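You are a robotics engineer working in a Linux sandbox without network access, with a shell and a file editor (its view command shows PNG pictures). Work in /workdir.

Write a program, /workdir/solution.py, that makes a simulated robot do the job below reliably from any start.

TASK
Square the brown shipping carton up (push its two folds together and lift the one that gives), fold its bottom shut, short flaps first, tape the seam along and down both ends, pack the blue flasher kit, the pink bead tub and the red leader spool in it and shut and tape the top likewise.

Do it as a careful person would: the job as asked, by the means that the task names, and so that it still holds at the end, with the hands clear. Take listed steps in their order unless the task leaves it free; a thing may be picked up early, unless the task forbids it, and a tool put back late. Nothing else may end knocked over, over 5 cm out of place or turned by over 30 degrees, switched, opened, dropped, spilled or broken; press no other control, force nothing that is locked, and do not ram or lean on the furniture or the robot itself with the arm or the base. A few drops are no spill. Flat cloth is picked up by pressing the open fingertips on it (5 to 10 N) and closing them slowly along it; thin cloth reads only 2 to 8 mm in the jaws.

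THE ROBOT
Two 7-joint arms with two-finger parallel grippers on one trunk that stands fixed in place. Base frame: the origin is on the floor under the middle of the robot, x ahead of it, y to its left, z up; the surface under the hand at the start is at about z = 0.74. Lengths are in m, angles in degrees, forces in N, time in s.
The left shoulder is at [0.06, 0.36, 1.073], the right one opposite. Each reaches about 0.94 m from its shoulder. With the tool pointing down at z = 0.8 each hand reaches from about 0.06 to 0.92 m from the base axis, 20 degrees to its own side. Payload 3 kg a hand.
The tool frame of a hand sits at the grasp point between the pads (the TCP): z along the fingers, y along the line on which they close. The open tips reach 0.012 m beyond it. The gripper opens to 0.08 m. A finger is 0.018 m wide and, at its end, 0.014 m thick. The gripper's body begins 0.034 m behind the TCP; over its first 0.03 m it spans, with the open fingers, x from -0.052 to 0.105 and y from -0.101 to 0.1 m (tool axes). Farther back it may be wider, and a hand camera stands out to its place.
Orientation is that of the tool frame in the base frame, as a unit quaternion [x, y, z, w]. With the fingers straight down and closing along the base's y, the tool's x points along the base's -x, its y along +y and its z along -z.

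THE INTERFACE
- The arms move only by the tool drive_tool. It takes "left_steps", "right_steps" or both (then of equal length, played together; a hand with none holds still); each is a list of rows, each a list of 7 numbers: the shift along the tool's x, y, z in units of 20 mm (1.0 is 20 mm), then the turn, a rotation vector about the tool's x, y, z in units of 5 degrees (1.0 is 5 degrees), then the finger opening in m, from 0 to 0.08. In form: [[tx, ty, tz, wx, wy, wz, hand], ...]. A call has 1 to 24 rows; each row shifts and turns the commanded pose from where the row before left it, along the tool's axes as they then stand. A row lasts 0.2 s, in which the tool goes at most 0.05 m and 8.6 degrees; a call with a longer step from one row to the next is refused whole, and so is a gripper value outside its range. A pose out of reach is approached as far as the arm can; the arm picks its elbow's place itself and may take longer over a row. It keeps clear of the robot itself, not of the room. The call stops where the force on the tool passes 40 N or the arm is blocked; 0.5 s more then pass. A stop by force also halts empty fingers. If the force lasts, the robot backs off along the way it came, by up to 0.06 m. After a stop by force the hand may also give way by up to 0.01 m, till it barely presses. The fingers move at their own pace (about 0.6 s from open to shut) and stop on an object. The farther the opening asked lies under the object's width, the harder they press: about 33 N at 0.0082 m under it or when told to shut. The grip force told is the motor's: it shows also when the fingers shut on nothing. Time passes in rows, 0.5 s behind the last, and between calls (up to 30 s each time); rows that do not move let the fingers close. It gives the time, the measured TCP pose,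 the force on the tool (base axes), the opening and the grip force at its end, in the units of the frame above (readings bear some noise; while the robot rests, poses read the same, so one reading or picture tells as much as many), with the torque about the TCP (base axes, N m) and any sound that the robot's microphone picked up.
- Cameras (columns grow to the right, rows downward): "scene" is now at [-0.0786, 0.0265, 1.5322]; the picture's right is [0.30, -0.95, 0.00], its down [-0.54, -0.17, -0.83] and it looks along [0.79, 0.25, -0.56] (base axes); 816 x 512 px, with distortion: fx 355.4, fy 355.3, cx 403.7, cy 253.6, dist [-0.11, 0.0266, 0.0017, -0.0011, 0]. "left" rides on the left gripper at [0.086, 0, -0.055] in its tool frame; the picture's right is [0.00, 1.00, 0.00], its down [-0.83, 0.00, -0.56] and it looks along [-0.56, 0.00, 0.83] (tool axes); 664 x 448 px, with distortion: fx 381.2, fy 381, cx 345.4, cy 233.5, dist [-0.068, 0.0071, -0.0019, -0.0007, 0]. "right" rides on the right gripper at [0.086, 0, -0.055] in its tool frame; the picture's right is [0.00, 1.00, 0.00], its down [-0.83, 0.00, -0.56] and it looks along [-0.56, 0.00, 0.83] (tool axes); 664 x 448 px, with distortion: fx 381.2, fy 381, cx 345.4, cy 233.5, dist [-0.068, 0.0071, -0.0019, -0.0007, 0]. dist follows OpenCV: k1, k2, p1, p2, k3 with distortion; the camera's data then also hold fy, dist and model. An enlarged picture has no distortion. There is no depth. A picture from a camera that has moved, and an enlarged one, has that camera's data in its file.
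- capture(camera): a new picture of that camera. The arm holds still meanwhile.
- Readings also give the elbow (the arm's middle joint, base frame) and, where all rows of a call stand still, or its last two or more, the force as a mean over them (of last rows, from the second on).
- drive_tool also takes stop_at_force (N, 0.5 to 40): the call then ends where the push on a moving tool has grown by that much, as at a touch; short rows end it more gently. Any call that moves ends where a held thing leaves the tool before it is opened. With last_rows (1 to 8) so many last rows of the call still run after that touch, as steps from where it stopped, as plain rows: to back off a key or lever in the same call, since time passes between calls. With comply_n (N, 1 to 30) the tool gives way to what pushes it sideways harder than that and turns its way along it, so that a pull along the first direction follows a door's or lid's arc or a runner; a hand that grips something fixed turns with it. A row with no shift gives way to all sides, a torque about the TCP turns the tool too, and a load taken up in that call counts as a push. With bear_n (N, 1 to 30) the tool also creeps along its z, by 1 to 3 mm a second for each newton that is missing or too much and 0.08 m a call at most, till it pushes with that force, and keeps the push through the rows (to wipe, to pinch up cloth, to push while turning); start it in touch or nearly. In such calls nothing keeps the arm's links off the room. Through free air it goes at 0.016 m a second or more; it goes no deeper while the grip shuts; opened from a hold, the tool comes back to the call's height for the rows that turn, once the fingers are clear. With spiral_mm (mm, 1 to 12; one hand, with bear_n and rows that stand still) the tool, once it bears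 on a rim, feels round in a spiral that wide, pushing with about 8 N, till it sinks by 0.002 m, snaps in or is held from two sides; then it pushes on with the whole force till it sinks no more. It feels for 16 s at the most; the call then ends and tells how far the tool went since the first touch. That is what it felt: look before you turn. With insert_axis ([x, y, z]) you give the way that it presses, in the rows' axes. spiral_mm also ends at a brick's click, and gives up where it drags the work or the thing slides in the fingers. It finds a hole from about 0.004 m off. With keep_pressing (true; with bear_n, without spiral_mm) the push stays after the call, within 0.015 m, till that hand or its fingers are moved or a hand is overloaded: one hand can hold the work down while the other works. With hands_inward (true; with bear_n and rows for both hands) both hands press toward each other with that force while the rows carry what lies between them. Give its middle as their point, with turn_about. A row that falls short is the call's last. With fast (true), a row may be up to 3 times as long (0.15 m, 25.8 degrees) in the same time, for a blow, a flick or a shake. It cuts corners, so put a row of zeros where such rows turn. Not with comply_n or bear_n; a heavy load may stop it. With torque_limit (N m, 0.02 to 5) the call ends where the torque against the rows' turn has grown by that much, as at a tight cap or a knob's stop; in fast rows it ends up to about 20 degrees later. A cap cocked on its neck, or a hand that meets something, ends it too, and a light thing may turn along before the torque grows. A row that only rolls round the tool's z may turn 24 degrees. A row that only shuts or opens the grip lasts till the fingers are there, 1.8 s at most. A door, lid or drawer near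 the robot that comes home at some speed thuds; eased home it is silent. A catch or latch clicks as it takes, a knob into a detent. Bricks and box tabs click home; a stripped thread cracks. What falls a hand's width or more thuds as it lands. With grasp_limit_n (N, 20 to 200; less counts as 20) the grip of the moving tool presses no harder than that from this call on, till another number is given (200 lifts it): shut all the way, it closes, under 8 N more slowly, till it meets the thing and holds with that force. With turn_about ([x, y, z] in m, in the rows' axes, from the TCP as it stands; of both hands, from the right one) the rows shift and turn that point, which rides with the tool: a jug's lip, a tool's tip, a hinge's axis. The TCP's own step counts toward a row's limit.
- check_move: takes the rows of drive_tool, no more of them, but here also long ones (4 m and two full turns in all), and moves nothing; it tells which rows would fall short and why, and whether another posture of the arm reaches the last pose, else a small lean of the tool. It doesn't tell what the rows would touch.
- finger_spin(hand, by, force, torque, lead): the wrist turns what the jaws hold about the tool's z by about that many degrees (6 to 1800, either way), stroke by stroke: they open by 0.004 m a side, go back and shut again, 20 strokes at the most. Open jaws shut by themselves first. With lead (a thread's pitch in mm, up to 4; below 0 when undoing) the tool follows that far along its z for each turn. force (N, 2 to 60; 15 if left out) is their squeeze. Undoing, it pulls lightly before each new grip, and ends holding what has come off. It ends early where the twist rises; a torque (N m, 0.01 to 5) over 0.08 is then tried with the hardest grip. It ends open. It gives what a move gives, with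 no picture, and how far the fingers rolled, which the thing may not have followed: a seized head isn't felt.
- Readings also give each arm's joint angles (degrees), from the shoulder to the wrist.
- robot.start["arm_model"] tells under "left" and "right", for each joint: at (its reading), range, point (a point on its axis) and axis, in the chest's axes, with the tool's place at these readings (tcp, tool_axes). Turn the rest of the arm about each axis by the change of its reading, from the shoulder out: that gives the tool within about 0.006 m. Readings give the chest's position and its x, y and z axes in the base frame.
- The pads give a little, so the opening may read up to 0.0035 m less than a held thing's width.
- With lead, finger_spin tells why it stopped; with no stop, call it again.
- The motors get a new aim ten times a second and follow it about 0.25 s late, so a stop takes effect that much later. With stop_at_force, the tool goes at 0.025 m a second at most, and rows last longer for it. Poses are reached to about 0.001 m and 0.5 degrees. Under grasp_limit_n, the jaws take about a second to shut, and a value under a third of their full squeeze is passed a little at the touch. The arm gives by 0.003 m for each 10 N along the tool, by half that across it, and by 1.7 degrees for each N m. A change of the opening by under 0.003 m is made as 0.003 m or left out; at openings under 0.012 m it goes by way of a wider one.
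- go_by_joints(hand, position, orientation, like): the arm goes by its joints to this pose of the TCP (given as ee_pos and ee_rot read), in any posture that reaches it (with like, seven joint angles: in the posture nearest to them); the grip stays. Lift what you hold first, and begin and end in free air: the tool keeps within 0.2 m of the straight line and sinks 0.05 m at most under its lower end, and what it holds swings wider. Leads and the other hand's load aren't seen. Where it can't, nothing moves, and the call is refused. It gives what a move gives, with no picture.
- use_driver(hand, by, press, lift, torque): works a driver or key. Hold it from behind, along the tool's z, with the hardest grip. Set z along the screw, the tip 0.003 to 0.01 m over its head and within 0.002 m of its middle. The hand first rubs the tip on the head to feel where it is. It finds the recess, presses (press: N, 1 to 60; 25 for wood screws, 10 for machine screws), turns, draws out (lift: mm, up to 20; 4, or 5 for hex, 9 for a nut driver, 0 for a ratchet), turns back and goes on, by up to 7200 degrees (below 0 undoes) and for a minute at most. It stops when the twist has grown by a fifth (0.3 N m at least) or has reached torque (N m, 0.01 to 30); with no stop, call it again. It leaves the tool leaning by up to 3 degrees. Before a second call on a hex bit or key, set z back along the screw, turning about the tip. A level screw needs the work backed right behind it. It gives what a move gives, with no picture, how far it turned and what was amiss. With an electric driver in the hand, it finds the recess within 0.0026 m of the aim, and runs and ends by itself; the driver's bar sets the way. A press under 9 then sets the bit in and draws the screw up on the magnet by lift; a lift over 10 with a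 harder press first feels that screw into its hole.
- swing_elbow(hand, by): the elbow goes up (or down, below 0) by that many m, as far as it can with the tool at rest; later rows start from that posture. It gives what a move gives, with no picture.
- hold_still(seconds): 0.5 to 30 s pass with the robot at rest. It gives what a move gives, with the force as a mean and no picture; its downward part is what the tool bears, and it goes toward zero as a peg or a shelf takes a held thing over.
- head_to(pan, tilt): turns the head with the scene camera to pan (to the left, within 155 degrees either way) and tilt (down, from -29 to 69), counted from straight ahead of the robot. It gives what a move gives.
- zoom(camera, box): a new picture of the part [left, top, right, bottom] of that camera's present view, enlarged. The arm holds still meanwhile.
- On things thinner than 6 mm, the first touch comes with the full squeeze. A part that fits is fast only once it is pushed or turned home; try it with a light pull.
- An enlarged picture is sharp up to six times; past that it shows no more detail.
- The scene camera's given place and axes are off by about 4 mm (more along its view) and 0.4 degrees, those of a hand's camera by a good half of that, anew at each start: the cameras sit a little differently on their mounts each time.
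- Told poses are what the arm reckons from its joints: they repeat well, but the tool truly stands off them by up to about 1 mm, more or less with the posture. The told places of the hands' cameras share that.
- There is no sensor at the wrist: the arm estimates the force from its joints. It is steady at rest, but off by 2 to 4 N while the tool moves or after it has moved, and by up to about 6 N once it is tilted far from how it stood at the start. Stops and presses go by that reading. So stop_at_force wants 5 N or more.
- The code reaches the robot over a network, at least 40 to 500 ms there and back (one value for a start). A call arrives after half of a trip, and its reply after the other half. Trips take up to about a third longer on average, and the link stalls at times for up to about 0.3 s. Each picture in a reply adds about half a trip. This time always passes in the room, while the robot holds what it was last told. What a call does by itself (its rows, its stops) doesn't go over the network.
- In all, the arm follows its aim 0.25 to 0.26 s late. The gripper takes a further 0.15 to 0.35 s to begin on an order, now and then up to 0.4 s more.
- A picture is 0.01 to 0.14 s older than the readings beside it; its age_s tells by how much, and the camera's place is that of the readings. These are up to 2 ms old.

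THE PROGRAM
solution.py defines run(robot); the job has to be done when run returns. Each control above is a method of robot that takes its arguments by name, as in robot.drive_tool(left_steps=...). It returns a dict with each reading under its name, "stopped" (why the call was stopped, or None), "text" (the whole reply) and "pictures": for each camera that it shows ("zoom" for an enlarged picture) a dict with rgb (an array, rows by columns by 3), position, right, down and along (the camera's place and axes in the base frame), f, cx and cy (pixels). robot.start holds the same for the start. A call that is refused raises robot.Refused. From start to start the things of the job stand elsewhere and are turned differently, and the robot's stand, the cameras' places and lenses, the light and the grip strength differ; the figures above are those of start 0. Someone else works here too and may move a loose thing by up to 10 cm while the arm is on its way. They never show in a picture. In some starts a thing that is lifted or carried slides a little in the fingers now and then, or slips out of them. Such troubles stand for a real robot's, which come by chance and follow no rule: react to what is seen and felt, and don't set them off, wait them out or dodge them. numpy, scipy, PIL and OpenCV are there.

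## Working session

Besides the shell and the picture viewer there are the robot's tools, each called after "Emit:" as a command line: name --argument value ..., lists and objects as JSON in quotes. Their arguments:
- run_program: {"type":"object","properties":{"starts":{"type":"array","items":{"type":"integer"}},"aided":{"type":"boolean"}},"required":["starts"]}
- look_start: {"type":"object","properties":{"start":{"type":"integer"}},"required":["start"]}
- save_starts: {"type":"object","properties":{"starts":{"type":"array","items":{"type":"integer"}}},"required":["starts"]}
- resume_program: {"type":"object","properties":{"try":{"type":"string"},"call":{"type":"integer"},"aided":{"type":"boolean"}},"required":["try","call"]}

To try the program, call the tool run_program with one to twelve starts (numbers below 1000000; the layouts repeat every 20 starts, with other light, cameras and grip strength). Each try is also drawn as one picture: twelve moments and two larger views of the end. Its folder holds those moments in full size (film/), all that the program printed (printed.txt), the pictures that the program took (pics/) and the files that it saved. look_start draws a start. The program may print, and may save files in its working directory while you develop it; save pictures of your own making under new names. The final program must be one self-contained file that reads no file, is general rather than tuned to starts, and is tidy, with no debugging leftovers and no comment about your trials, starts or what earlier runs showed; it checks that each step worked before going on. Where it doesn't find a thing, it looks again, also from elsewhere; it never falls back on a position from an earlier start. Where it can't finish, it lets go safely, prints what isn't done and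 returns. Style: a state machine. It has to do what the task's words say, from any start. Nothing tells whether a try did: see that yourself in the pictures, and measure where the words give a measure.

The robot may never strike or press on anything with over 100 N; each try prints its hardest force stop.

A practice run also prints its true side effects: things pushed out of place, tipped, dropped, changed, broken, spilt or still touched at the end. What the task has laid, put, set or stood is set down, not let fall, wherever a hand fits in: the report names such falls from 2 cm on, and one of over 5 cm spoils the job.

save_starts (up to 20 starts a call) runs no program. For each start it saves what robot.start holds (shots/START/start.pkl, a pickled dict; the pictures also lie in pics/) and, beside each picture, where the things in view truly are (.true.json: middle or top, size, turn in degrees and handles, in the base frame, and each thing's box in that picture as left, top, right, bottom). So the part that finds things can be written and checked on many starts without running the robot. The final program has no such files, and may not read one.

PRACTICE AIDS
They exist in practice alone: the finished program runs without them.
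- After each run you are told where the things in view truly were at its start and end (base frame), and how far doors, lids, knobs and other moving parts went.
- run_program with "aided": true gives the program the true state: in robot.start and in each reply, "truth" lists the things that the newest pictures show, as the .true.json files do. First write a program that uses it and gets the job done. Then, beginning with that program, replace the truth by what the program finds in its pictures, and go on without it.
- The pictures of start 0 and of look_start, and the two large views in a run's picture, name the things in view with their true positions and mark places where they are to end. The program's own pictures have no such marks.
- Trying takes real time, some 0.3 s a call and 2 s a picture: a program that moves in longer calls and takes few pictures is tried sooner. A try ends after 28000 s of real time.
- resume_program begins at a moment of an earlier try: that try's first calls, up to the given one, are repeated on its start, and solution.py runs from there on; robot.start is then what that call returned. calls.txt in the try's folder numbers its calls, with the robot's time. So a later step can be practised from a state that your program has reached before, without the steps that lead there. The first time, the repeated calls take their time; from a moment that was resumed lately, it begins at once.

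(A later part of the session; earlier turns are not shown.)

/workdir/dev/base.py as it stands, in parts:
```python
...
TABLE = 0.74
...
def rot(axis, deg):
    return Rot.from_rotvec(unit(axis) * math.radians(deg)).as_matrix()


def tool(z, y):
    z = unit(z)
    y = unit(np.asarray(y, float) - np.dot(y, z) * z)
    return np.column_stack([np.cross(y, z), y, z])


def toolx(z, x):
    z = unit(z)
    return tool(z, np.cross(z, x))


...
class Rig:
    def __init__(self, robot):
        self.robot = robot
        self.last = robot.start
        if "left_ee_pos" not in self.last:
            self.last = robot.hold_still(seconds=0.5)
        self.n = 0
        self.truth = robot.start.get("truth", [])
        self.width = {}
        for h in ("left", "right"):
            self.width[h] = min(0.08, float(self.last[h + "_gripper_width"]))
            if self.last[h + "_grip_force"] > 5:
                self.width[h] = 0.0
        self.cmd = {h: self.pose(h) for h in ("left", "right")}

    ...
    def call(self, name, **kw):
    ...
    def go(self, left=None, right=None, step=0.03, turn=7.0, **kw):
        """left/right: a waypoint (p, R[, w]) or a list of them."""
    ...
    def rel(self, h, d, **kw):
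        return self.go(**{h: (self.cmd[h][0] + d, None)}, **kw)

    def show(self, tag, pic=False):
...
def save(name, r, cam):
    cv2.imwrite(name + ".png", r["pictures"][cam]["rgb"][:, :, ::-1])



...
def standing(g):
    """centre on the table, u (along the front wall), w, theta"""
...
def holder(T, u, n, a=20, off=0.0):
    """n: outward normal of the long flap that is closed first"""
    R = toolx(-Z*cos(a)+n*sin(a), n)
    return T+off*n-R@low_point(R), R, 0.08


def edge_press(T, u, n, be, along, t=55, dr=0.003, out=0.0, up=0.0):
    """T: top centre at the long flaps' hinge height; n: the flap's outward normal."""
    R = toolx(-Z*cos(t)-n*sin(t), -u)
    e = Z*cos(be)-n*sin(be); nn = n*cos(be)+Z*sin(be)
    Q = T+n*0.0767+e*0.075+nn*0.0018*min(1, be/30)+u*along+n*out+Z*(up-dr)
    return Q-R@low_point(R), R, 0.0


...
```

```bash
cd /workdir; cat > dev/e3.py <<'E'
def run(robot):
    g = Rig(robot)
    g.show('free',True)
    C,u,w,th=standing(g)
    g.go(left=(g.cmd['left'][0]+0.1*Z+0.03*u,None),right=(g.cmd['right'][0]+0.1*Z-0.03*u,None))
    R=toolx(-Z,-u); p=C+0.0767*w+0.24*Z
    g.go(left=([0.45,0.3,1.1],tool(-Z,Y),0.08),right=(p+0.05*Z,R,0.03))
    g.go(right=(p,R)); g.go(right=(p,R,0.0),grasp_limit_n=20); g.call('hold_still',seconds=1)
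    C1=np.array([0.49,-0.07,TABLE]); Q=rot(Z,40-math.degrees(math.atan2(u[1],u[0])))
    g.go(right=(C1+Q@(p-C)+0.001*Z,Q@R),turn=4); g.show('yawed',True)
    g.go(right=(None,None,0.03)); g.rel('right',0.06*Z)
    g.show('yawed',True)
    C,u,w,th=standing(g); print(C,u,th)
    T=C+0.1775*Z
    Hd=lambda z: holder(C+z*Z,u,w,20,0.003)
    g.go(right=(g.cmd['right'][0]+0.12*w+0.03*Z,None,0.0))
    g.go(left=[Hd(0.30),Hd(0.22)]); g.go(left=Hd(0.171),step=0.006); g.show('held',True)
    E=lambda be,up=0,t=50: edge_press(T,u,w,be,-0.09,t,0.003,0.006*min(1,be/45),up)
    g.go(right=[E(0,0.04),E(0,0.01)]); g.go(right=E(0),step=0.003); g.show('edge',True)
    for be in (10,20,30,40):
        g.go(right=[E(be-5),E(be)]); g.show(f'b{be}',True)
    save('a0',g.call('zoom',camera='scene',box=[300,120,600,320]),'zoom')
    p,R,_=Hd(0.171)
    g.go(left=(p+0.015*Z,R),step=0.004); g.show('holder up',True)
    g.go(left=[(p+0.04*Z-0.005*w,R),(p+0.13*Z-0.08*w,R)]); g.show('holder gone',True)
    for be in (55,70,90):
        g.go(right=[E(b,0,np.interp(b,[40,90],[50,25])) for b in np.linspace(be-10,be,3)]); g.show(f'b{be}',True)
E
cat dev/base.py dev/e3.py > solution.py
```

```text
(no output)
```

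Emit:
resume_program --try "036_start0" --call 85 --aided true

```text
start 0: the program ran to its end; ended at 206 s after 37 calls; force stops 2, the hardest at 68 N; side effects: order box back bottom is still touched; picture: runs/039_start0/film.png
truly, at the start (base frame, m): brown shipping carton middle [0.587, -0.047, 0.742], turned -85.0 degrees; blue flasher kit middle [0.748, 0.19, 0.755], turned 27.0 degrees; brown shipping carton inside top [0.543, -0.051, 0.818], turned -85.0 degrees; pink bead tub middle [0.622, 0.13, 0.757], turned -90.0 degrees; red leader spool middle [0.499, 0.186, 0.756], turned -101.0 degrees; brown shipping carton back wall middle [0.6, -0.196, 0.751], turned to 178.0 degrees (shut 90.0, open 0.0); brown shipping carton back bottom flap middle [0.512, -0.204, 0.751], turned to 0.0 degrees (shut 90.0, open 0.0); brown shipping carton back top flap middle [0.689, -0.189, 0.751], turned to 0.0 degrees (shut 90.0, open 0.0); brown shipping carton front bottom flap middle [0.499, -0.055, 0.742], turned to 0.0 degrees (shut 90.0, open 0.0); brown shipping carton left wall middle [0.584, -0.012, 0.748], turned to 2.0 degrees (shut 90.0, open 0.0); brown shipping carton left bottom flap middle [0.5, -0.019, 0.748], turned to 0.0 degrees (shut 90.0, open 0.0); brown shipping carton front top flap middle [0.676, -0.039, 0.742], turned to 0.0 degrees (shut 90.0, open 0.0); brown shipping carton left top flap middle [0.669, -0.005, 0.748], turned to 0.0 degrees (shut 90.0, open 0.0); red tape gun middle [0.625, -0.404, 0.769], turned 8.0 degrees; carton leaflet middle [0.955, -0.16, 0.873], turned -99.0 degrees
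truly, at the end (base frame, m): brown shipping carton middle [0.44, -0.004, 0.866], turned -141.0 degrees; blue flasher kit middle [0.748, 0.19, 0.755], turned 27.0 degrees; pink bead tub middle [0.622, 0.13, 0.757], turned -90.0 degrees; red leader spool middle [0.499, 0.186, 0.756], turned -101.0 degrees; brown shipping carton right bottom flap middle [0.426, -0.115, 0.933], turned to 59.3 degrees (shut 90.0, open 0.0); brown shipping carton back bottom flap middle [0.533, -0.125, 0.955], turned to 1.4 degrees (shut 90.0, open 0.0); brown shipping carton front bottom flap middle [0.44, -0.004, 0.955], turned to 0.7 degrees (shut 90.0, open 0.0); brown shipping carton left bottom flap middle [0.547, -0.014, 0.932], turned to 61.3 degrees (shut 90.0, open 0.0); brown shipping carton right wall middle [0.4, -0.136, 0.866], turned to 88.1 degrees (shut 90.0, open 0.0); brown shipping carton back wall middle [0.534, -0.126, 0.866], turned to 91.9 degrees (shut 90.0, open 0.0); brown shipping carton left wall middle [0.574, 0.006, 0.866], turned to 88.1 degrees (shut 90.0, open 0.0); brown shipping carton right top flap middle [0.4, -0.135, 0.782], turned to -0.0 degrees (shut 90.0, open 0.0); brown shipping carton back top flap middle [0.534, -0.126, 0.778], turned to -0.8 degrees (shut 90.0, open 0.0); brown shipping carton front top flap middle [0.441, -0.004, 0.778], turned to 1.3 degrees (shut 90.0, open 0.0); brown shipping carton left top flap middle [0.574, 0.006, 0.782], turned to 0.0 degrees (shut 90.0, open 0.0); red tape gun middle [0.625, -0.405, 0.769], turned 7.0 degrees
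truly, parts that move: brown shipping carton back wall turns from 90 (shut) to 0 (open) degrees: 178 at the start, 90.4 to 178 on the way, 91.9 at the end; brown shipping carton back bottom flap turns from 90 (shut) to 0 (open) degrees: 0 at the start, -0.1 to 3.2 on the way, 1.4 at the end; brown shipping carton back top flap turns from 90 (shut) to 0 (open) degrees: 0 at the start, -0.8 to 0.5 on the way, -0.8 at the end; brown shipping carton front bottom flap turns from 90 (shut) to 0 (open) degrees: 0 at the start, 0 to 0.7 on the way, 0.7 at the end; brown shipping carton left wall turns from 90 (shut) to 0 (open) degrees: 2 at the start, 2 to 89.6 on the way, 88.1 at the end; brown shipping carton left bottom flap turns from 90 (shut) to 0 (open) degrees: 0 at the start, 0 to 61.4 on the way, 61.3 at the end; brown shipping carton front top flap turns from 90 (shut) to 0 (open) degrees: 0 at the start, 0 to 3.8 on the way, 1.3 at the end; brown shipping carton left top flap turns from 90 (shut) to 0 (open) degrees: 0 at the start, 0 to 0 on the way, 0 at the end
 of reach, approached as far as the arm can: row 3 (row 3: joint 7 at its end (1 is at the shoulder); short by 0.006 m and 1.0 degrees)']
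[15] held: FL [0.9 1.6 0.6] FR [-0.9  0.9  0.1] | C[0.444, -0.009, 0.866] y-140 t90 bbf=-0 bw=93 fbf=1 ftf=1 lbf=61 ltf=0 lw=87 rbf=59 rtf=-0 rw=87
[18] edge: FL [ 1.3  0.8 -0.2] FR [ 0.2 -2.4  5.5] | C[0.444, -0.009, 0.866] y-140 t90 bbf=-0 bw=93 fbf=1 ftf=1 lbf=61 ltf=0 lw=87 rbf=59 rtf=-0 rw=87
[20] b10: FL [ 1.3  0.8 -0.3] FR [ 1.4 -2.3 -0.1] | C[0.444, -0.009, 0.866] y-140 t90 bbf=-0 bw=93 fbf=1 ftf=1 lbf=61 ltf=0 lw=87 rbf=59 rtf=-0 rw=87
[22] b20: FL [ 1.4  0.7 -0.3] FR [ 1.9 -1.6 -2.2] | C[0.444, -0.009, 0.866] y-140 t90 bbf=-0 bw=93 fbf=1 ftf=1 lbf=61 ltf=0 lw=87 rbf=59 rtf=-0 rw=87
[24] b30: FL [ 1.3  0.7 -0.3] FR [ 1.  -1.1 -0.2] | C[0.444, -0.009, 0.866] y-140 t90 bbf=-0 bw=93 fbf=1 ftf=1 lbf=61 ltf=0 lw=87 rbf=59 rtf=-0 rw=87
[26] b40: FL [ 1.4  0.7 -0.3] FR [ 2.4 -1.7 -0.3] | C[0.444, -0.009, 0.866] y-140 t90 bbf=0 bw=93 fbf=1 ftf=1 lbf=61 ltf=0 lw=87 rbf=59 rtf=-0 rw=87
  stopped: None ['left hand out of reach, approached as far as the arm can: row 2 (row 2: joint 7 at its end (1 is at the shoulder); short by 0.003 m and 1.0 degrees)']
[29] holder up: FL [1.5 0.6 0.1] FR [ 2.5 -1.6 -0.3] | C[0.444, -0.009, 0.866] y-140 t90 bbf=0 bw=93 fbf=1 ftf=1 lbf=61 ltf=0 lw=87 rbf=59 rtf=-0 rw=87
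  stopped: None ['left hand out of reach, approached as far as the arm can: row 1 (row 1: joint 7 at its end (1 is at the shoulder); short by 0.023 m and 3.0 degrees)']
[31] holder gone: FL [1.4 0.6 0. ] FR [ 2.5 -1.7 -0.3] | C[0.444, -0.009, 0.866] y-140 t90 bbf=0 bw=93 fbf=1 ftf=1 lbf=61 ltf=0 lw=87 rbf=59 rtf=-0 rw=87
[33] b55: FL [-2.8  4.6 -1.8] FR [ 4.3 -7.1 19.1] | C[0.441, -0.004, 0.866] y-141 t90 bbf=3 bw=91 fbf=1 ftf=4 lbf=61 ltf=0 lw=89 rbf=59 rtf=-0 rw=89
  stopped: stopped in row 3 (right hand): the force on the tool passed its limit at 45 N (the readings are from after the stop); the commanded pose is now the measured one []
[35] b70: FL [ 0.2  0.8 -0.5] FR [-0.3 -1.3  4. ] | C[0.441, -0.005, 0.866] y-141 t90 bbf=2 bw=92 fbf=1 ftf=2 lbf=61 ltf=0 lw=88 rbf=59 rtf=-0 rw=88
  stopped: stopped in row 2 (right hand): the force on the tool passed its limit at 68 N (the readings are from after the stop) (hand on the other arm); the commanded pose is now the measured one []
[37] b90: FL [ 0.6  0.8 -0.1] FR [ 1.1 -1.   3.5] | C[0.44, -0.004, 0.867] y-141 t90 bbf=1 bw=92 fbf=1 ftf=1 lbf=61 ltf=0 lw=88 rbf=59 rtf=-0 rw=88
```

View /workdir/runs/039_start0/film.png

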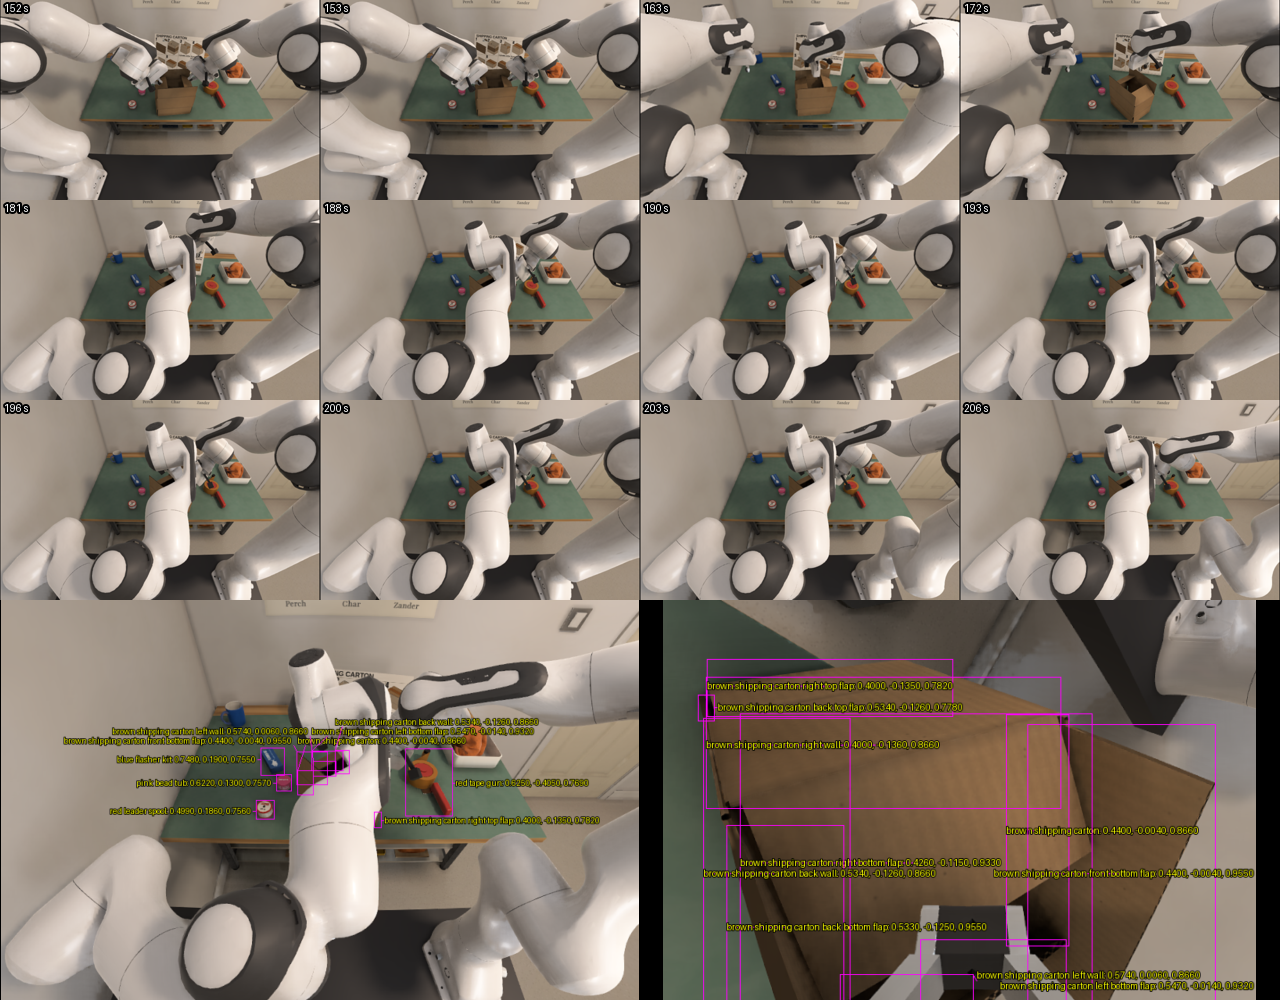

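```bash
cd /workdir; ls; cat dev/base.py; echo ------; cat dev/e3.py
```

```text
dev
pics
runs
shots
solution.py
start0
import math
import numpy as np
import cv2
from scipy.spatial.transform import Rotation as Rot, Slerp

X, Y, Z = np.eye(3)
np.set_printoptions(precision=4, suppress=True, linewidth=200)
TABLE = 0.74


def unit(v):
    v = np.asarray(v, float)
    return v / np.linalg.norm(v)


def rot(axis, deg):
    return Rot.from_rotvec(unit(axis) * math.radians(deg)).as_matrix()


def tool(z, y):
    z = unit(z)
    y = unit(np.asarray(y, float) - np.dot(y, z) * z)
    return np.column_stack([np.cross(y, z), y, z])


def toolx(z, x):
    z = unit(z)
    return tool(z, np.cross(z, x))


def sin(d):
    return math.sin(math.radians(d))


def cos(d):
    return math.cos(math.radians(d))


class Rig:
    def __init__(self, robot):
        self.robot = robot
        self.last = robot.start
        if "left_ee_pos" not in self.last:
            self.last = robot.hold_still(seconds=0.5)
        self.n = 0
        self.truth = robot.start.get("truth", [])
        self.width = {}
        for h in ("left", "right"):
            self.width[h] = min(0.08, float(self.last[h + "_gripper_width"]))
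            if self.last[h + "_grip_force"] > 5:
                self.width[h] = 0.0
        self.cmd = {h: self.pose(h) for h in ("left", "right")}

    def pose(self, h):
        return np.array(self.last[h + "_ee_pos"], float), Rot.from_quat(self.last[h + "_ee_rot"]).as_matrix()

    def force(self, h):
        return np.array(self.last[h + "_force"], float)

    def call(self, name, **kw):
        r = getattr(self.robot, name)(**kw)
        self.n += 1
        if "left_ee_pos" in r:
            self.last = r
        if r.get("truth"):
            self.truth = r["truth"]
        return r

    def go(self, left=None, right=None, step=0.03, turn=7.0, **kw):
        """left/right: a waypoint (p, R[, w]) or a list of them."""
        goals = {h: (g if isinstance(g, list) else [g]) for h, g in (("left", left), ("right", right)) if g is not None}
        m = max(len(g) for g in goals.values())
        cur = {h: self.cmd[h] for h in goals}
        rows = {h: [] for h in goals}
        for k in range(m):
            n = 1
            st = {}
            for h, gl in goals.items():
                g = gl[min(k, len(gl) - 1)]
                p0, R0 = cur[h]
                p1 = p0 if g[0] is None else np.asarray(g[0], float)
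                R1 = R0 if g[1] is None else g[1]
                w = self.width[h] if len(g) < 3 else g[2]
                rv = Rot.from_matrix(R0.T @ R1).as_rotvec()
                n = max(n, math.ceil(np.linalg.norm(p1 - p0) / step), math.ceil(np.degrees(np.linalg.norm(rv)) / turn))
                st[h] = (p0, R0, p1, rv, w)
                self.width[h] = w
                cur[h] = (p1, R1)
            for h, (p0, R0, p1, rv, w) in st.items():
                for i in range(n):
                    R = R0 @ Rot.from_rotvec(rv * i / n).as_matrix()
                    rows[h].append([*(R.T @ (p1 - p0) / n / 0.02), *(np.degrees(rv) / n / 5), w])
        n = len(next(iter(rows.values())))
        for k in range(0, n, 24):
            r = self.call("drive_tool", **{h + "_steps": [[float(a) for a in q] for q in v[k:k + 24]] for h, v in rows.items()}, **kw)
            short = [l for l in r["text"].split("\n") if "out of reach" in l]
            if r["stopped"] or short:
                print("  stopped:", r["stopped"], short)
                for h in goals:
                    self.cmd[h] = self.pose(h)
                break
        else:
            self.cmd.update(cur)
            for h, (p, R) in cur.items():
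                q, S = self.pose(h)
                e, a = np.linalg.norm(p - q), np.degrees(Rot.from_matrix(R.T @ S).magnitude())
                if e > 0.012 or a > 3:
                    print("  off:", h, q - p, round(a, 1), self.last[h + "_joint angles"])
        return r

    def rel(self, h, d, **kw):
        return self.go(**{h: (self.cmd[h][0] + d, None)}, **kw)

    def show(self, tag, pic=False):
        if pic:
            r = self.call("capture", camera="scene")
        s = []
        for t in sorted(self.truth, key=lambda t: t["name"]):
            if "now" in t:
                s.append("".join(w[0] for w in t["name"].split()[3:]) + "=%.0f" % t["now"])
            elif t["name"] == "brown shipping carton":
                s.append("C%s y%.0f t%.0f" % (t["centre"], t["yaw"], t["tilt"]))
        print(f"[{self.n}] {tag}: FL {self.force('left')} FR {self.force('right')} |", " ".join(s))

    def thing(self, name):
        for t in self.truth:
            if t["name"] == name:
                return t


CAM_P = np.array([0.086, 0, -0.055])
CAM_A = np.array([-0.5633, 0, 0.8263])


def aim(target, along, right, dist):
    """Tool pose that puts the hand camera dist from target, looking along `along`."""
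    a = unit(along)
    r = unit(np.asarray(right, float) - np.dot(right, a) * a)
    C = np.column_stack([r, np.cross(a, r), a])
    Ct = np.column_stack([Y, np.cross(CAM_A, Y), CAM_A])
    R = C @ Ct.T
    return np.asarray(target) - a * dist - R @ CAM_P, R


def save(name, r, cam):
    cv2.imwrite(name + ".png", r["pictures"][cam]["rgb"][:, :, ::-1])



def frame(g):
    c = g.thing('brown shipping carton')
    u = -rot(Z, c['yaw'])@X
    return np.array([*c['centre'][:2], TABLE]), u, np.cross(u, Z)


TIP = np.array([-0.009, 0, 0.012])


def nest(O,u,th,press,push=0,t=30,gap=0.04):
    zt=-Z*cos(t)+u*sin(t); R=tool(zt,u); m=R[:,1]
    K=O+(-0.112-0.15*cos(th))*u+(0.006+0.15*sin(th))*Z
    d=gap*sin(t)
    A=K-d*Z+u*d*min(math.tan(math.radians(t)),cos(th)/sin(th))
    s=-u*cos(th)+Z*sin(th); n=u*sin(th)+Z*cos(th)
    return (A-0.012*zt+m*gap/2-press*s+push*n,R,gap)


def clamp(C, u, side, a, half, t=45, gap=0.05):
    w = np.cross(u, Z)
    d = -Z*cos(a)+w*sin(a)
    n = u*side
    R = toolx(-n*sin(t)+d*cos(t), n)
    return C+n*half-R@TIP, R, gap


def brief(g):
    for t in g.truth:
        if t['name'].endswith('wall') or t['name'].endswith('carton'):
            print('   ', t['name'][22:], t['centre'], t.get('yaw'), t.get('tilt'), t.get('axis'), t.get('pivot'))


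def clamp2(C, u, side, a, half, t=68, gap=0.05):
    w = np.cross(u, Z)
    d = -Z*cos(a)+w*sin(a)
    n = u*side
    R = toolx(-n*sin(t)+d*cos(t), -d)
    return C+n*half-R@np.array([0.009, 0, 0.012]), R, gap


ROLLER = np.array([-0.1815, -0.033, 0])


def gun_grasp(g, xg=-0.04):
    t = g.thing('red tape gun')
    G = rot(Z, t['yaw'])
    p = np.array(t['centre']) + G @ np.array([xg, -0.0175, 0])
    return p, toolx(-Z, -G @ X)


def gunpose(P, n, t, phi, roller=ROLLER):
    xg = cos(phi)*n+sin(phi)*t
    R = toolx(-np.cross(t, n), -xg)
    return P-R@roller, R, 0.0


def flap_grip(O, u, side, th, a=40, h=0.125, cam=-1):
    w = np.cross(u, Z)
    s = -u*cos(th)+Z*sin(th)
    p = O+u*side*0.1105+s*h+0.003*Z+w*(-0.1255+0.008)
    return p, toolx(w*sin(a)-s*cos(a), cam*w)


def stand_path(O, u, p, R, end, yaw=0, n=9, lift=0.003):
    w = np.cross(u, Z)
    E = O+0.1255*w
    E1 = end-0.078*(rot(Z, yaw)@w)
    out = []
    for k in np.linspace(0, 1, n+1)[1:]:
        Q = rot(Z, yaw*k)@rot(u, 90*k)
        out.append((E+(E1-E)*k+lift*Z+Q@(p-E), Q@R))
    return out


def squeeze(C, u, side, a, half, t=65):
    w = np.cross(u, Z)
    n = u*side
    R = toolx(-n*sin(t)+(-Z*cos(a)+w*sin(a))*cos(t), -w*cos(a)-Z*sin(a))
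    tip = np.array([0, -0.014*np.sign(R[:, 1]@n), 0.012])
    return C+n*half-R@tip, R, 0.0


def standing(g):
    """centre on the table, u (along the front wall), w, theta"""
    c = g.thing('brown shipping carton'); b = g.thing('brown shipping carton back wall')
    u = -rot(Z, c['yaw'])@X
    C = (np.array(c['centre'])+np.array(b['centre']))/2
    C[2] = TABLE
    return C, u, np.cross(u, Z), 180-b['now']


def flap_tip(Hh, n, al, r, t, cam, gap=0.0, lift=0):
    """y-tilted shut fingers on the outside of a flap hinged at Hh with outward normal n."""
    R = toolx(-Z*cos(t)-n*sin(t), cam)
    e = Z*cos(al)-n*sin(al); nn = n*cos(al)+Z*sin(al)
    s = np.sign(R[:, 1]@n)
    tips = [R@np.array([0, k*0.014, 0.012]) for k in (-1, 1)]
    d = min(q@nn for q in tips)
    mid = R@np.array([0, 0, 0.012])
    return Hh+e*r+nn*(0.0018+lift+mid@nn-d)-mid, R, gap


def low_point(R, gap=0.0):
    """middle of the lowest edge (or face) of the fingertips, tool frame"""
    sx, sy = [0 if abs(R[2, k]) < 0.02 else -np.sign(R[2, k]) for k in (0, 1)]
    return np.array([0.009*sx, (gap/2+0.014)*sy, 0.012])


def holder(T, u, n, a=20, off=0.0):
    """n: outward normal of the long flap that is closed first"""
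    R = toolx(-Z*cos(a)+n*sin(a), n)
    return T+off*n-R@low_point(R), R, 0.08


def edge_press(T, u, n, be, along, t=55, dr=0.003, out=0.0, up=0.0):
    """T: top centre at the long flaps' hinge height; n: the flap's outward normal."""
    R = toolx(-Z*cos(t)-n*sin(t), -u)
    e = Z*cos(be)-n*sin(be); nn = n*cos(be)+Z*sin(be)
    Q = T+n*0.0767+e*0.075+nn*0.0018*min(1, be/30)+u*along+n*out+Z*(up-dr)
    return Q-R@low_point(R), R, 0.0


def face_press(T, u, n, be, along, t=55, r=0.066, gap=0.0):
    p, R, _ = flap_tip(T+n*0.0767+u*along, n, be, r, t, -u, 0, gap)
    return p, R, 0.0
------
def run(robot):
    g = Rig(robot)
    g.show('free',True)
    C,u,w,th=standing(g)
    g.go(left=(g.cmd['left'][0]+0.1*Z+0.03*u,None),right=(g.cmd['right'][0]+0.1*Z-0.03*u,None))
    R=toolx(-Z,-u); p=C+0.0767*w+0.24*Z
    g.go(left=([0.45,0.3,1.1],tool(-Z,Y),0.08),right=(p+0.05*Z,R,0.03))
    g.go(right=(p,R)); g.go(right=(p,R,0.0),grasp_limit_n=20); g.call('hold_still',seconds=1)
    C1=np.array([0.49,-0.07,TABLE]); Q=rot(Z,40-math.degrees(math.atan2(u[1],u[0])))
    g.go(right=(C1+Q@(p-C)+0.001*Z,Q@R),turn=4); g.show('yawed',True)
    g.go(right=(None,None,0.03)); g.rel('right',0.06*Z)
    g.show('yawed',True)
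    C,u,w,th=standing(g); print(C,u,th)
    T=C+0.1775*Z
    Hd=lambda z: holder(C+z*Z,u,w,20,0.003)
    g.go(right=(g.cmd['right'][0]+0.12*w+0.03*Z,None,0.0))
    g.go(left=[Hd(0.30),Hd(0.22)]); g.go(left=Hd(0.171),step=0.006); g.show('held',True)
    E=lambda be,up=0,t=50: edge_press(T,u,w,be,-0.09,t,0.003,0.006*min(1,be/45),up)
    g.go(right=[E(0,0.04),E(0,0.01)]); g.go(right=E(0),step=0.003); g.show('edge',True)
    for be in (10,20,30,40):
        g.go(right=[E(be-5),E(be)]); g.show(f'b{be}',True)
    save('a0',g.call('zoom',camera='scene',box=[300,120,600,320]),'zoom')
    p,R,_=Hd(0.171)
    g.go(left=(p+0.015*Z,R),step=0.004); g.show('holder up',True)
    g.go(left=[(p+0.04*Z-0.005*w,R),(p+0.13*Z-0.08*w,R)]); g.show('holder gone',True)
    for be in (55,70,90):
        g.go(right=[E(b,0,np.interp(b,[40,90],[50,25])) for b in np.linspace(be-10,be,3)]); g.show(f'b{be}',True)
```

```bash
cd /workdir; cat dev/kin.py; echo -----; cat dev/col.py; echo -----; cat dev/s1.py; echo ----; cat runs/039_start0/calls.txt | tail -40
```

```text
import pickle, sys
sys.path.insert(0,'/workdir/dev')
from base import *
S=pickle.load(open('/workdir/shots/0/start.pkl','rb'))
CH=np.array([0,0,1.0731])
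def rodr(a,t):
    K=np.array([[0,-a[2],a[1]],[a[2],0,-a[0]],[-a[1],a[0],0]])
    return np.eye(3)+math.sin(t)*K+(1-math.cos(t))*K@K
class Arm:
    def __init__(s,h):
        m=S['arm_model'][h]; s.at=np.array(m['at']); s.rng=np.array(m['range']); s.pt=np.array(m['point'])+CH
        s.ax=np.array([unit(a) for a in m['axis']]); s.tcp=np.array(m['tcp'])+CH; s.R0=np.array(m['tool_axes']).T
    def fk(s,q):
        R=np.eye(3);t=np.zeros(3);P=[];A=[]
        for i in range(7):
            P.append(R@s.pt[i]+t);A.append(R@s.ax[i])
            r=rodr(s.ax[i],math.radians(q[i]-s.at[i]))
            t=t+R@(s.pt[i]-r@s.pt[i]);R=R@r
        return R@s.tcp+t,R@s.R0,np.array(P),np.array(A)
    def ik(s,p,R,q0,it=60,centre=0.05):
        q=np.array(q0,float); mid=s.rng.mean(1); half=(s.rng[:,1]-s.rng[:,0])/2
        for k in range(it):
            x,Rx,P,A=s.fk(q)
            e=np.r_[p-x,0.3*Rot.from_matrix(R@Rx.T).as_rotvec()]
            J=np.vstack([np.cross(A,x-P).T,0.3*A.T])
            Ji=J.T@np.linalg.inv(J@J.T+1e-4*np.eye(6))
            g=-((q-mid)/half)**5*centre*10 if k<it-6 else np.zeros(7)
            d=Ji@e+(np.eye(7)-Ji@J)@g
            n=np.abs(d).max()
            if n>0.3:d*=0.3/n
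            q=np.clip(q+np.degrees(d),s.rng[:,0],s.rng[:,1])
        x,Rx,P,A=s.fk(q)
        return q,np.linalg.norm(p-x),np.degrees(Rot.from_matrix(R@Rx.T).magnitude()),P
    def follow(s,poses,q0,verbose=True,n=6):
        q=np.array(q0,float);out=[]
        for p,R,*_ in poses:
            x,Rx,_,_=s.fk(q); rv=Rot.from_matrix(R@Rx.T).as_rotvec(); worst=999
            for k in range(1,n+1):
                q,e,a,P=s.ik(x+(p-x)*k/n,Rot.from_rotvec(rv*k/n).as_matrix()@Rx,q,it=14)
                worst=min(worst,np.minimum(q-s.rng[:,0],s.rng[:,1]-q).min())
            if verbose: print(np.round(p,3),np.round(q).astype(int),'err %.4f %.1f margin %.0f'%(e,a,worst),'elbow',np.round(P[3],2),'wrist',np.round(P[5],2))
            out.append((q,e,a,worst))
        return out
LA,RA=Arm('left'),Arm('right')
-----
from base import *
def _box(lo,hi,s=0.004):
    ax=[np.linspace(a,b,max(2,int((b-a)/s)+1)) for a,b in zip(lo,hi)]
    P=np.stack(np.meshgrid(*ax,indexing='ij'),-1).reshape(-1,3)
    return P[(np.isclose(P,lo)|np.isclose(P,hi)).any(1)]
def hand(gap=0):
    g=gap/2
    f=np.vstack([_box([-0.009,g,-0.006],[0.009,g+0.014,0.012],0.003),_box([-0.0105,g+0.003,-0.034],[0.0105,g+0.026,-0.018]),_box([-0.01,g,-0.018],[0.01,g+0.019,-0.006])])
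    cam=_box([-0.016,-0.021,-0.009],[0.016,0.021,0.009])@np.array([[0.826,0,0.563],[0,1,0],[-0.563,0,0.826]])+[0.093,0,-0.068]
    a=np.linspace(0,6.28,40)
    l7=np.array([[0.046*math.cos(t),0.046*math.sin(t),z] for t in a for z in np.linspace(-0.11,-0.26,20)])
    return dict(finger=np.vstack([f,f*[1,-1,1]]),body=np.vstack([_box([-0.02,-0.102,-0.06],[0.02,0.102,-0.034]),_box([-0.032,-0.102,-0.11],[0.032,0.102,-0.06],0.006)]),
        black=_box([-0.053,-0.02,-0.082],[-0.03,0.02,-0.046]),cam=np.vstack([cam,_box([0.03,-0.015,-0.11],[0.09,0.015,-0.085])]),l7=l7)
def sd(P,c,R,h):
    q=np.abs((P-c)@R)-h
    return (np.linalg.norm(np.maximum(q,0),axis=1)+np.minimum(q.max(1),0)).min()
def plates(H,ang):
    """Carton frame: x=w (away), y=u (left); H = height of the upper crease; ang=(left,right,near,far) inward flap angles."""
    out={}
    for name,n,half,ln,dz,a in (('L',Y,0.1117,0.075,-0.003,ang[0]),('R',-Y,0.1117,0.075,-0.003,ang[1]),('N',-X,0.0767,0.11,0.001,ang[2]),('F',X,0.0767,0.11,0.001,ang[3])):
        t=np.cross(Z,n)
        out['w'+name]=(n*half+Z*(H+dz)/2,np.column_stack([n,t,Z]),np.array([0.0018,ln,(H+dz)/2]))
        e=Z*cos(a)-n*sin(a)
        out['f'+name]=(n*half+Z*(H+dz)+e*0.0375,np.column_stack([np.cross(t,e),t,e]),np.array([0.0018,ln-0.003,0.0375]))
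    out['table']=(-Z*0.05,np.eye(3),np.array([1,1,0.05]))
    return out
def check(p,R,gap,pl,lim=0.012):
    s=[]
    for k,P in hand(gap).items():
        W=P@R.T+p
        for n,b in pl.items():
            d=sd(W,*b)
            if d<lim: s.append('%s-%s %.0f'%(k,n,d*1000))
    return ', '.join(s)
from scipy.spatial import cKDTree
def hh(A,B,lim=0.03):
    s=[]
    for k,P in hand(A[2]).items():
        T=cKDTree(P@A[1].T+A[0])
        for n,Q in hand(B[2]).items():
            d=T.query(Q@B[1].T+B[0])[0].min()
            if d<lim: s.append('%s/%s %.0f'%(k,n,d*1000))
    return ', '.join(s)
-----

def nest(O,u,w,th,press,push=0,t=30,gap=0.03):
    zt=-Z*cos(t)+u*sin(t); R=tool(zt,u); m=R[:,1]
    top=0.0015+0.15*sin(th)+0.002
    P=O-0.11*u+0.0015*Z
    s=-u*cos(th)+Z*sin(th); n=-u*sin(th)-Z*cos(th)
    zl=top-gap*sin(t)
    k=(zl-0.0015-0.002*n[2])/sin(th)
    Lw=P+k*s+0.002*n
    return (Lw-0.012*zt+m*gap/2-press*s-push*n,R,gap)

def square1(g):
    g.call('head_to', pan=0, tilt=50)
    D = tool(-Z, Y)
    g.go(left=([0.45, 0.30, 1.1], D), right=([0.45, -0.35, 1.1], D))
    g.show('start',True)
    c = g.thing('brown shipping carton inside')
    u = -rot(Z, c['yaw'])@X; w = np.cross(u, Z)
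    O = np.array([*c['top'][:2], TABLE])+0.0445*w
    RR = toolx(-Z, -u)
    tip = np.array([-0.009,0,0.012]); heel=np.array([0.009,0,0.012])
    def L(a, z, t=0):
        R = toolx(-Z*cos(t)-u*sin(t), u)
        return (O + (a+0.018)*u + z*Z - R@heel, R, 0.04)
    def R(a, z): return (O + a*u + z*Z - RR@tip, RR, 0.04)
    def st(tag, pic=False):
        if pic: g.call('capture',camera='scene')
        a,b=[np.array([u,Z])@(g.pose(h)[0]+g.pose(h)[1]@tip-O) for h in ('left','right')]
        lw=g.thing('brown shipping carton left wall')
        print(g.n,tag,'F %.1f'%((g.force('left')-g.force('right'))@u/2),'Fz %.1f %.1f'%(g.force('left')[2],g.force('right')[2]),a,b,'d %.4f'%np.linalg.norm(a-b),lw and lw['now'])
    g.go(left=[L(0.119,0.15),L(0.119,0.01)], right=[R(-0.268,0.15),R(-0.268,0.01)])
    g.go(left=L(0.119,0.000), right=R(-0.268,0.001),step=0.004)
    e=0.011
    g.go(left=L(0.11-e,0.0),right=R(-0.26+e,0.001), step=0.003); st('sq',True)
    g.go(right=R(-0.26+e,0.016), step=0.002); st('up')
    def ee(a): return np.interp(a,[8,25],[0.011,0.005])
    def arc(a):
        return R(-0.11-0.15*cos(a)+ee(a), 0.001+0.153*sin(a)-0.15*sin(2))
    def left(a):
        return L(0.11-ee(a),0,np.clip(a-40,0,18))
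    a0=8
    for a in (15,25,40,55,68):
        bs=np.linspace(a0,a,7)[1:]
        g.go(right=[arc(b) for b in bs], left=[left(b) for b in bs]); a0=a
        st(f'arc{a}', a in (25,68))
    g.go(right=[arc(b) for b in np.linspace(68,30,8)[1:]])
    st('back')
    g.rel('right', -0.01*u+0.06*Z)
    st('released',True)
    return O,u,w

def run(robot):
    g = Rig(robot)
    O,u,w=square1(g)
    th=g.thing('brown shipping carton left wall')['now']
    c=g.thing('brown shipping carton'); print(c)
    p,R,_=nest(O,u,w,th,0,-0.02)
    g.go(right=[(p+0.05*Z-0.01*u,R,0.03),(p+0.012*Z-0.01*u,R)])
    g.show('pre',True)
    g.go(right=[nest(O,u,w,b,-0.002) for b in np.linspace(th,68,8)])
    g.show('n68')
    g.go(right=nest(O,u,w,68,0.004)); g.show('press',True)
    g.rel('left',0.12*Z+0.08*u); g.show('left gone')
    th=68
    for tgt in (90,105,115,125):
        g.go(right=[nest(O,u,w,b,0.004) for b in np.linspace(th,tgt,8)[1:]])
        g.show(f'n{tgt}')
        g.go(right=[nest(O,u,w,b,-0.004) for b in np.linspace(tgt,tgt-35,8)])
        g.show('rel',tgt==125)
        th=tgt-35
----
83 147.4 s capture
84 152.1 s drive_tool
85 152.4 s capture
86 152.9 s capture
87 154.9 s drive_tool
88 158.8 s drive_tool
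89 160.0 s drive_tool
90 162.7 s drive_tool
91 164.6 s hold_still
92 168.6 s drive_tool
93 168.9 s capture
94 170.6 s drive_tool
95 171.9 s drive_tool
96 172.3 s capture
97 174.4 s drive_tool
98 179.1 s drive_tool
99 180.6 s drive_tool
100 180.9 s capture
101 183.8 s drive_tool
102 185.5 s drive_tool
103 185.9 s capture
104 187.3 s drive_tool
105 187.8 s capture
106 189.2 s drive_tool
107 189.6 s capture
108 191.0 s drive_tool
109 191.5 s capture
110 192.9 s drive_tool
111 193.3 s capture
112 193.9 s zoom
113 195.4 s drive_tool
114 195.8 s capture
115 197.1 s drive_tool
116 197.6 s capture
117 199.2 s drive_tool
118 199.7 s capture
119 202.6 s drive_tool
120 202.9 s capture
121 205.3 s drive_tool
122 205.8 s capture
```

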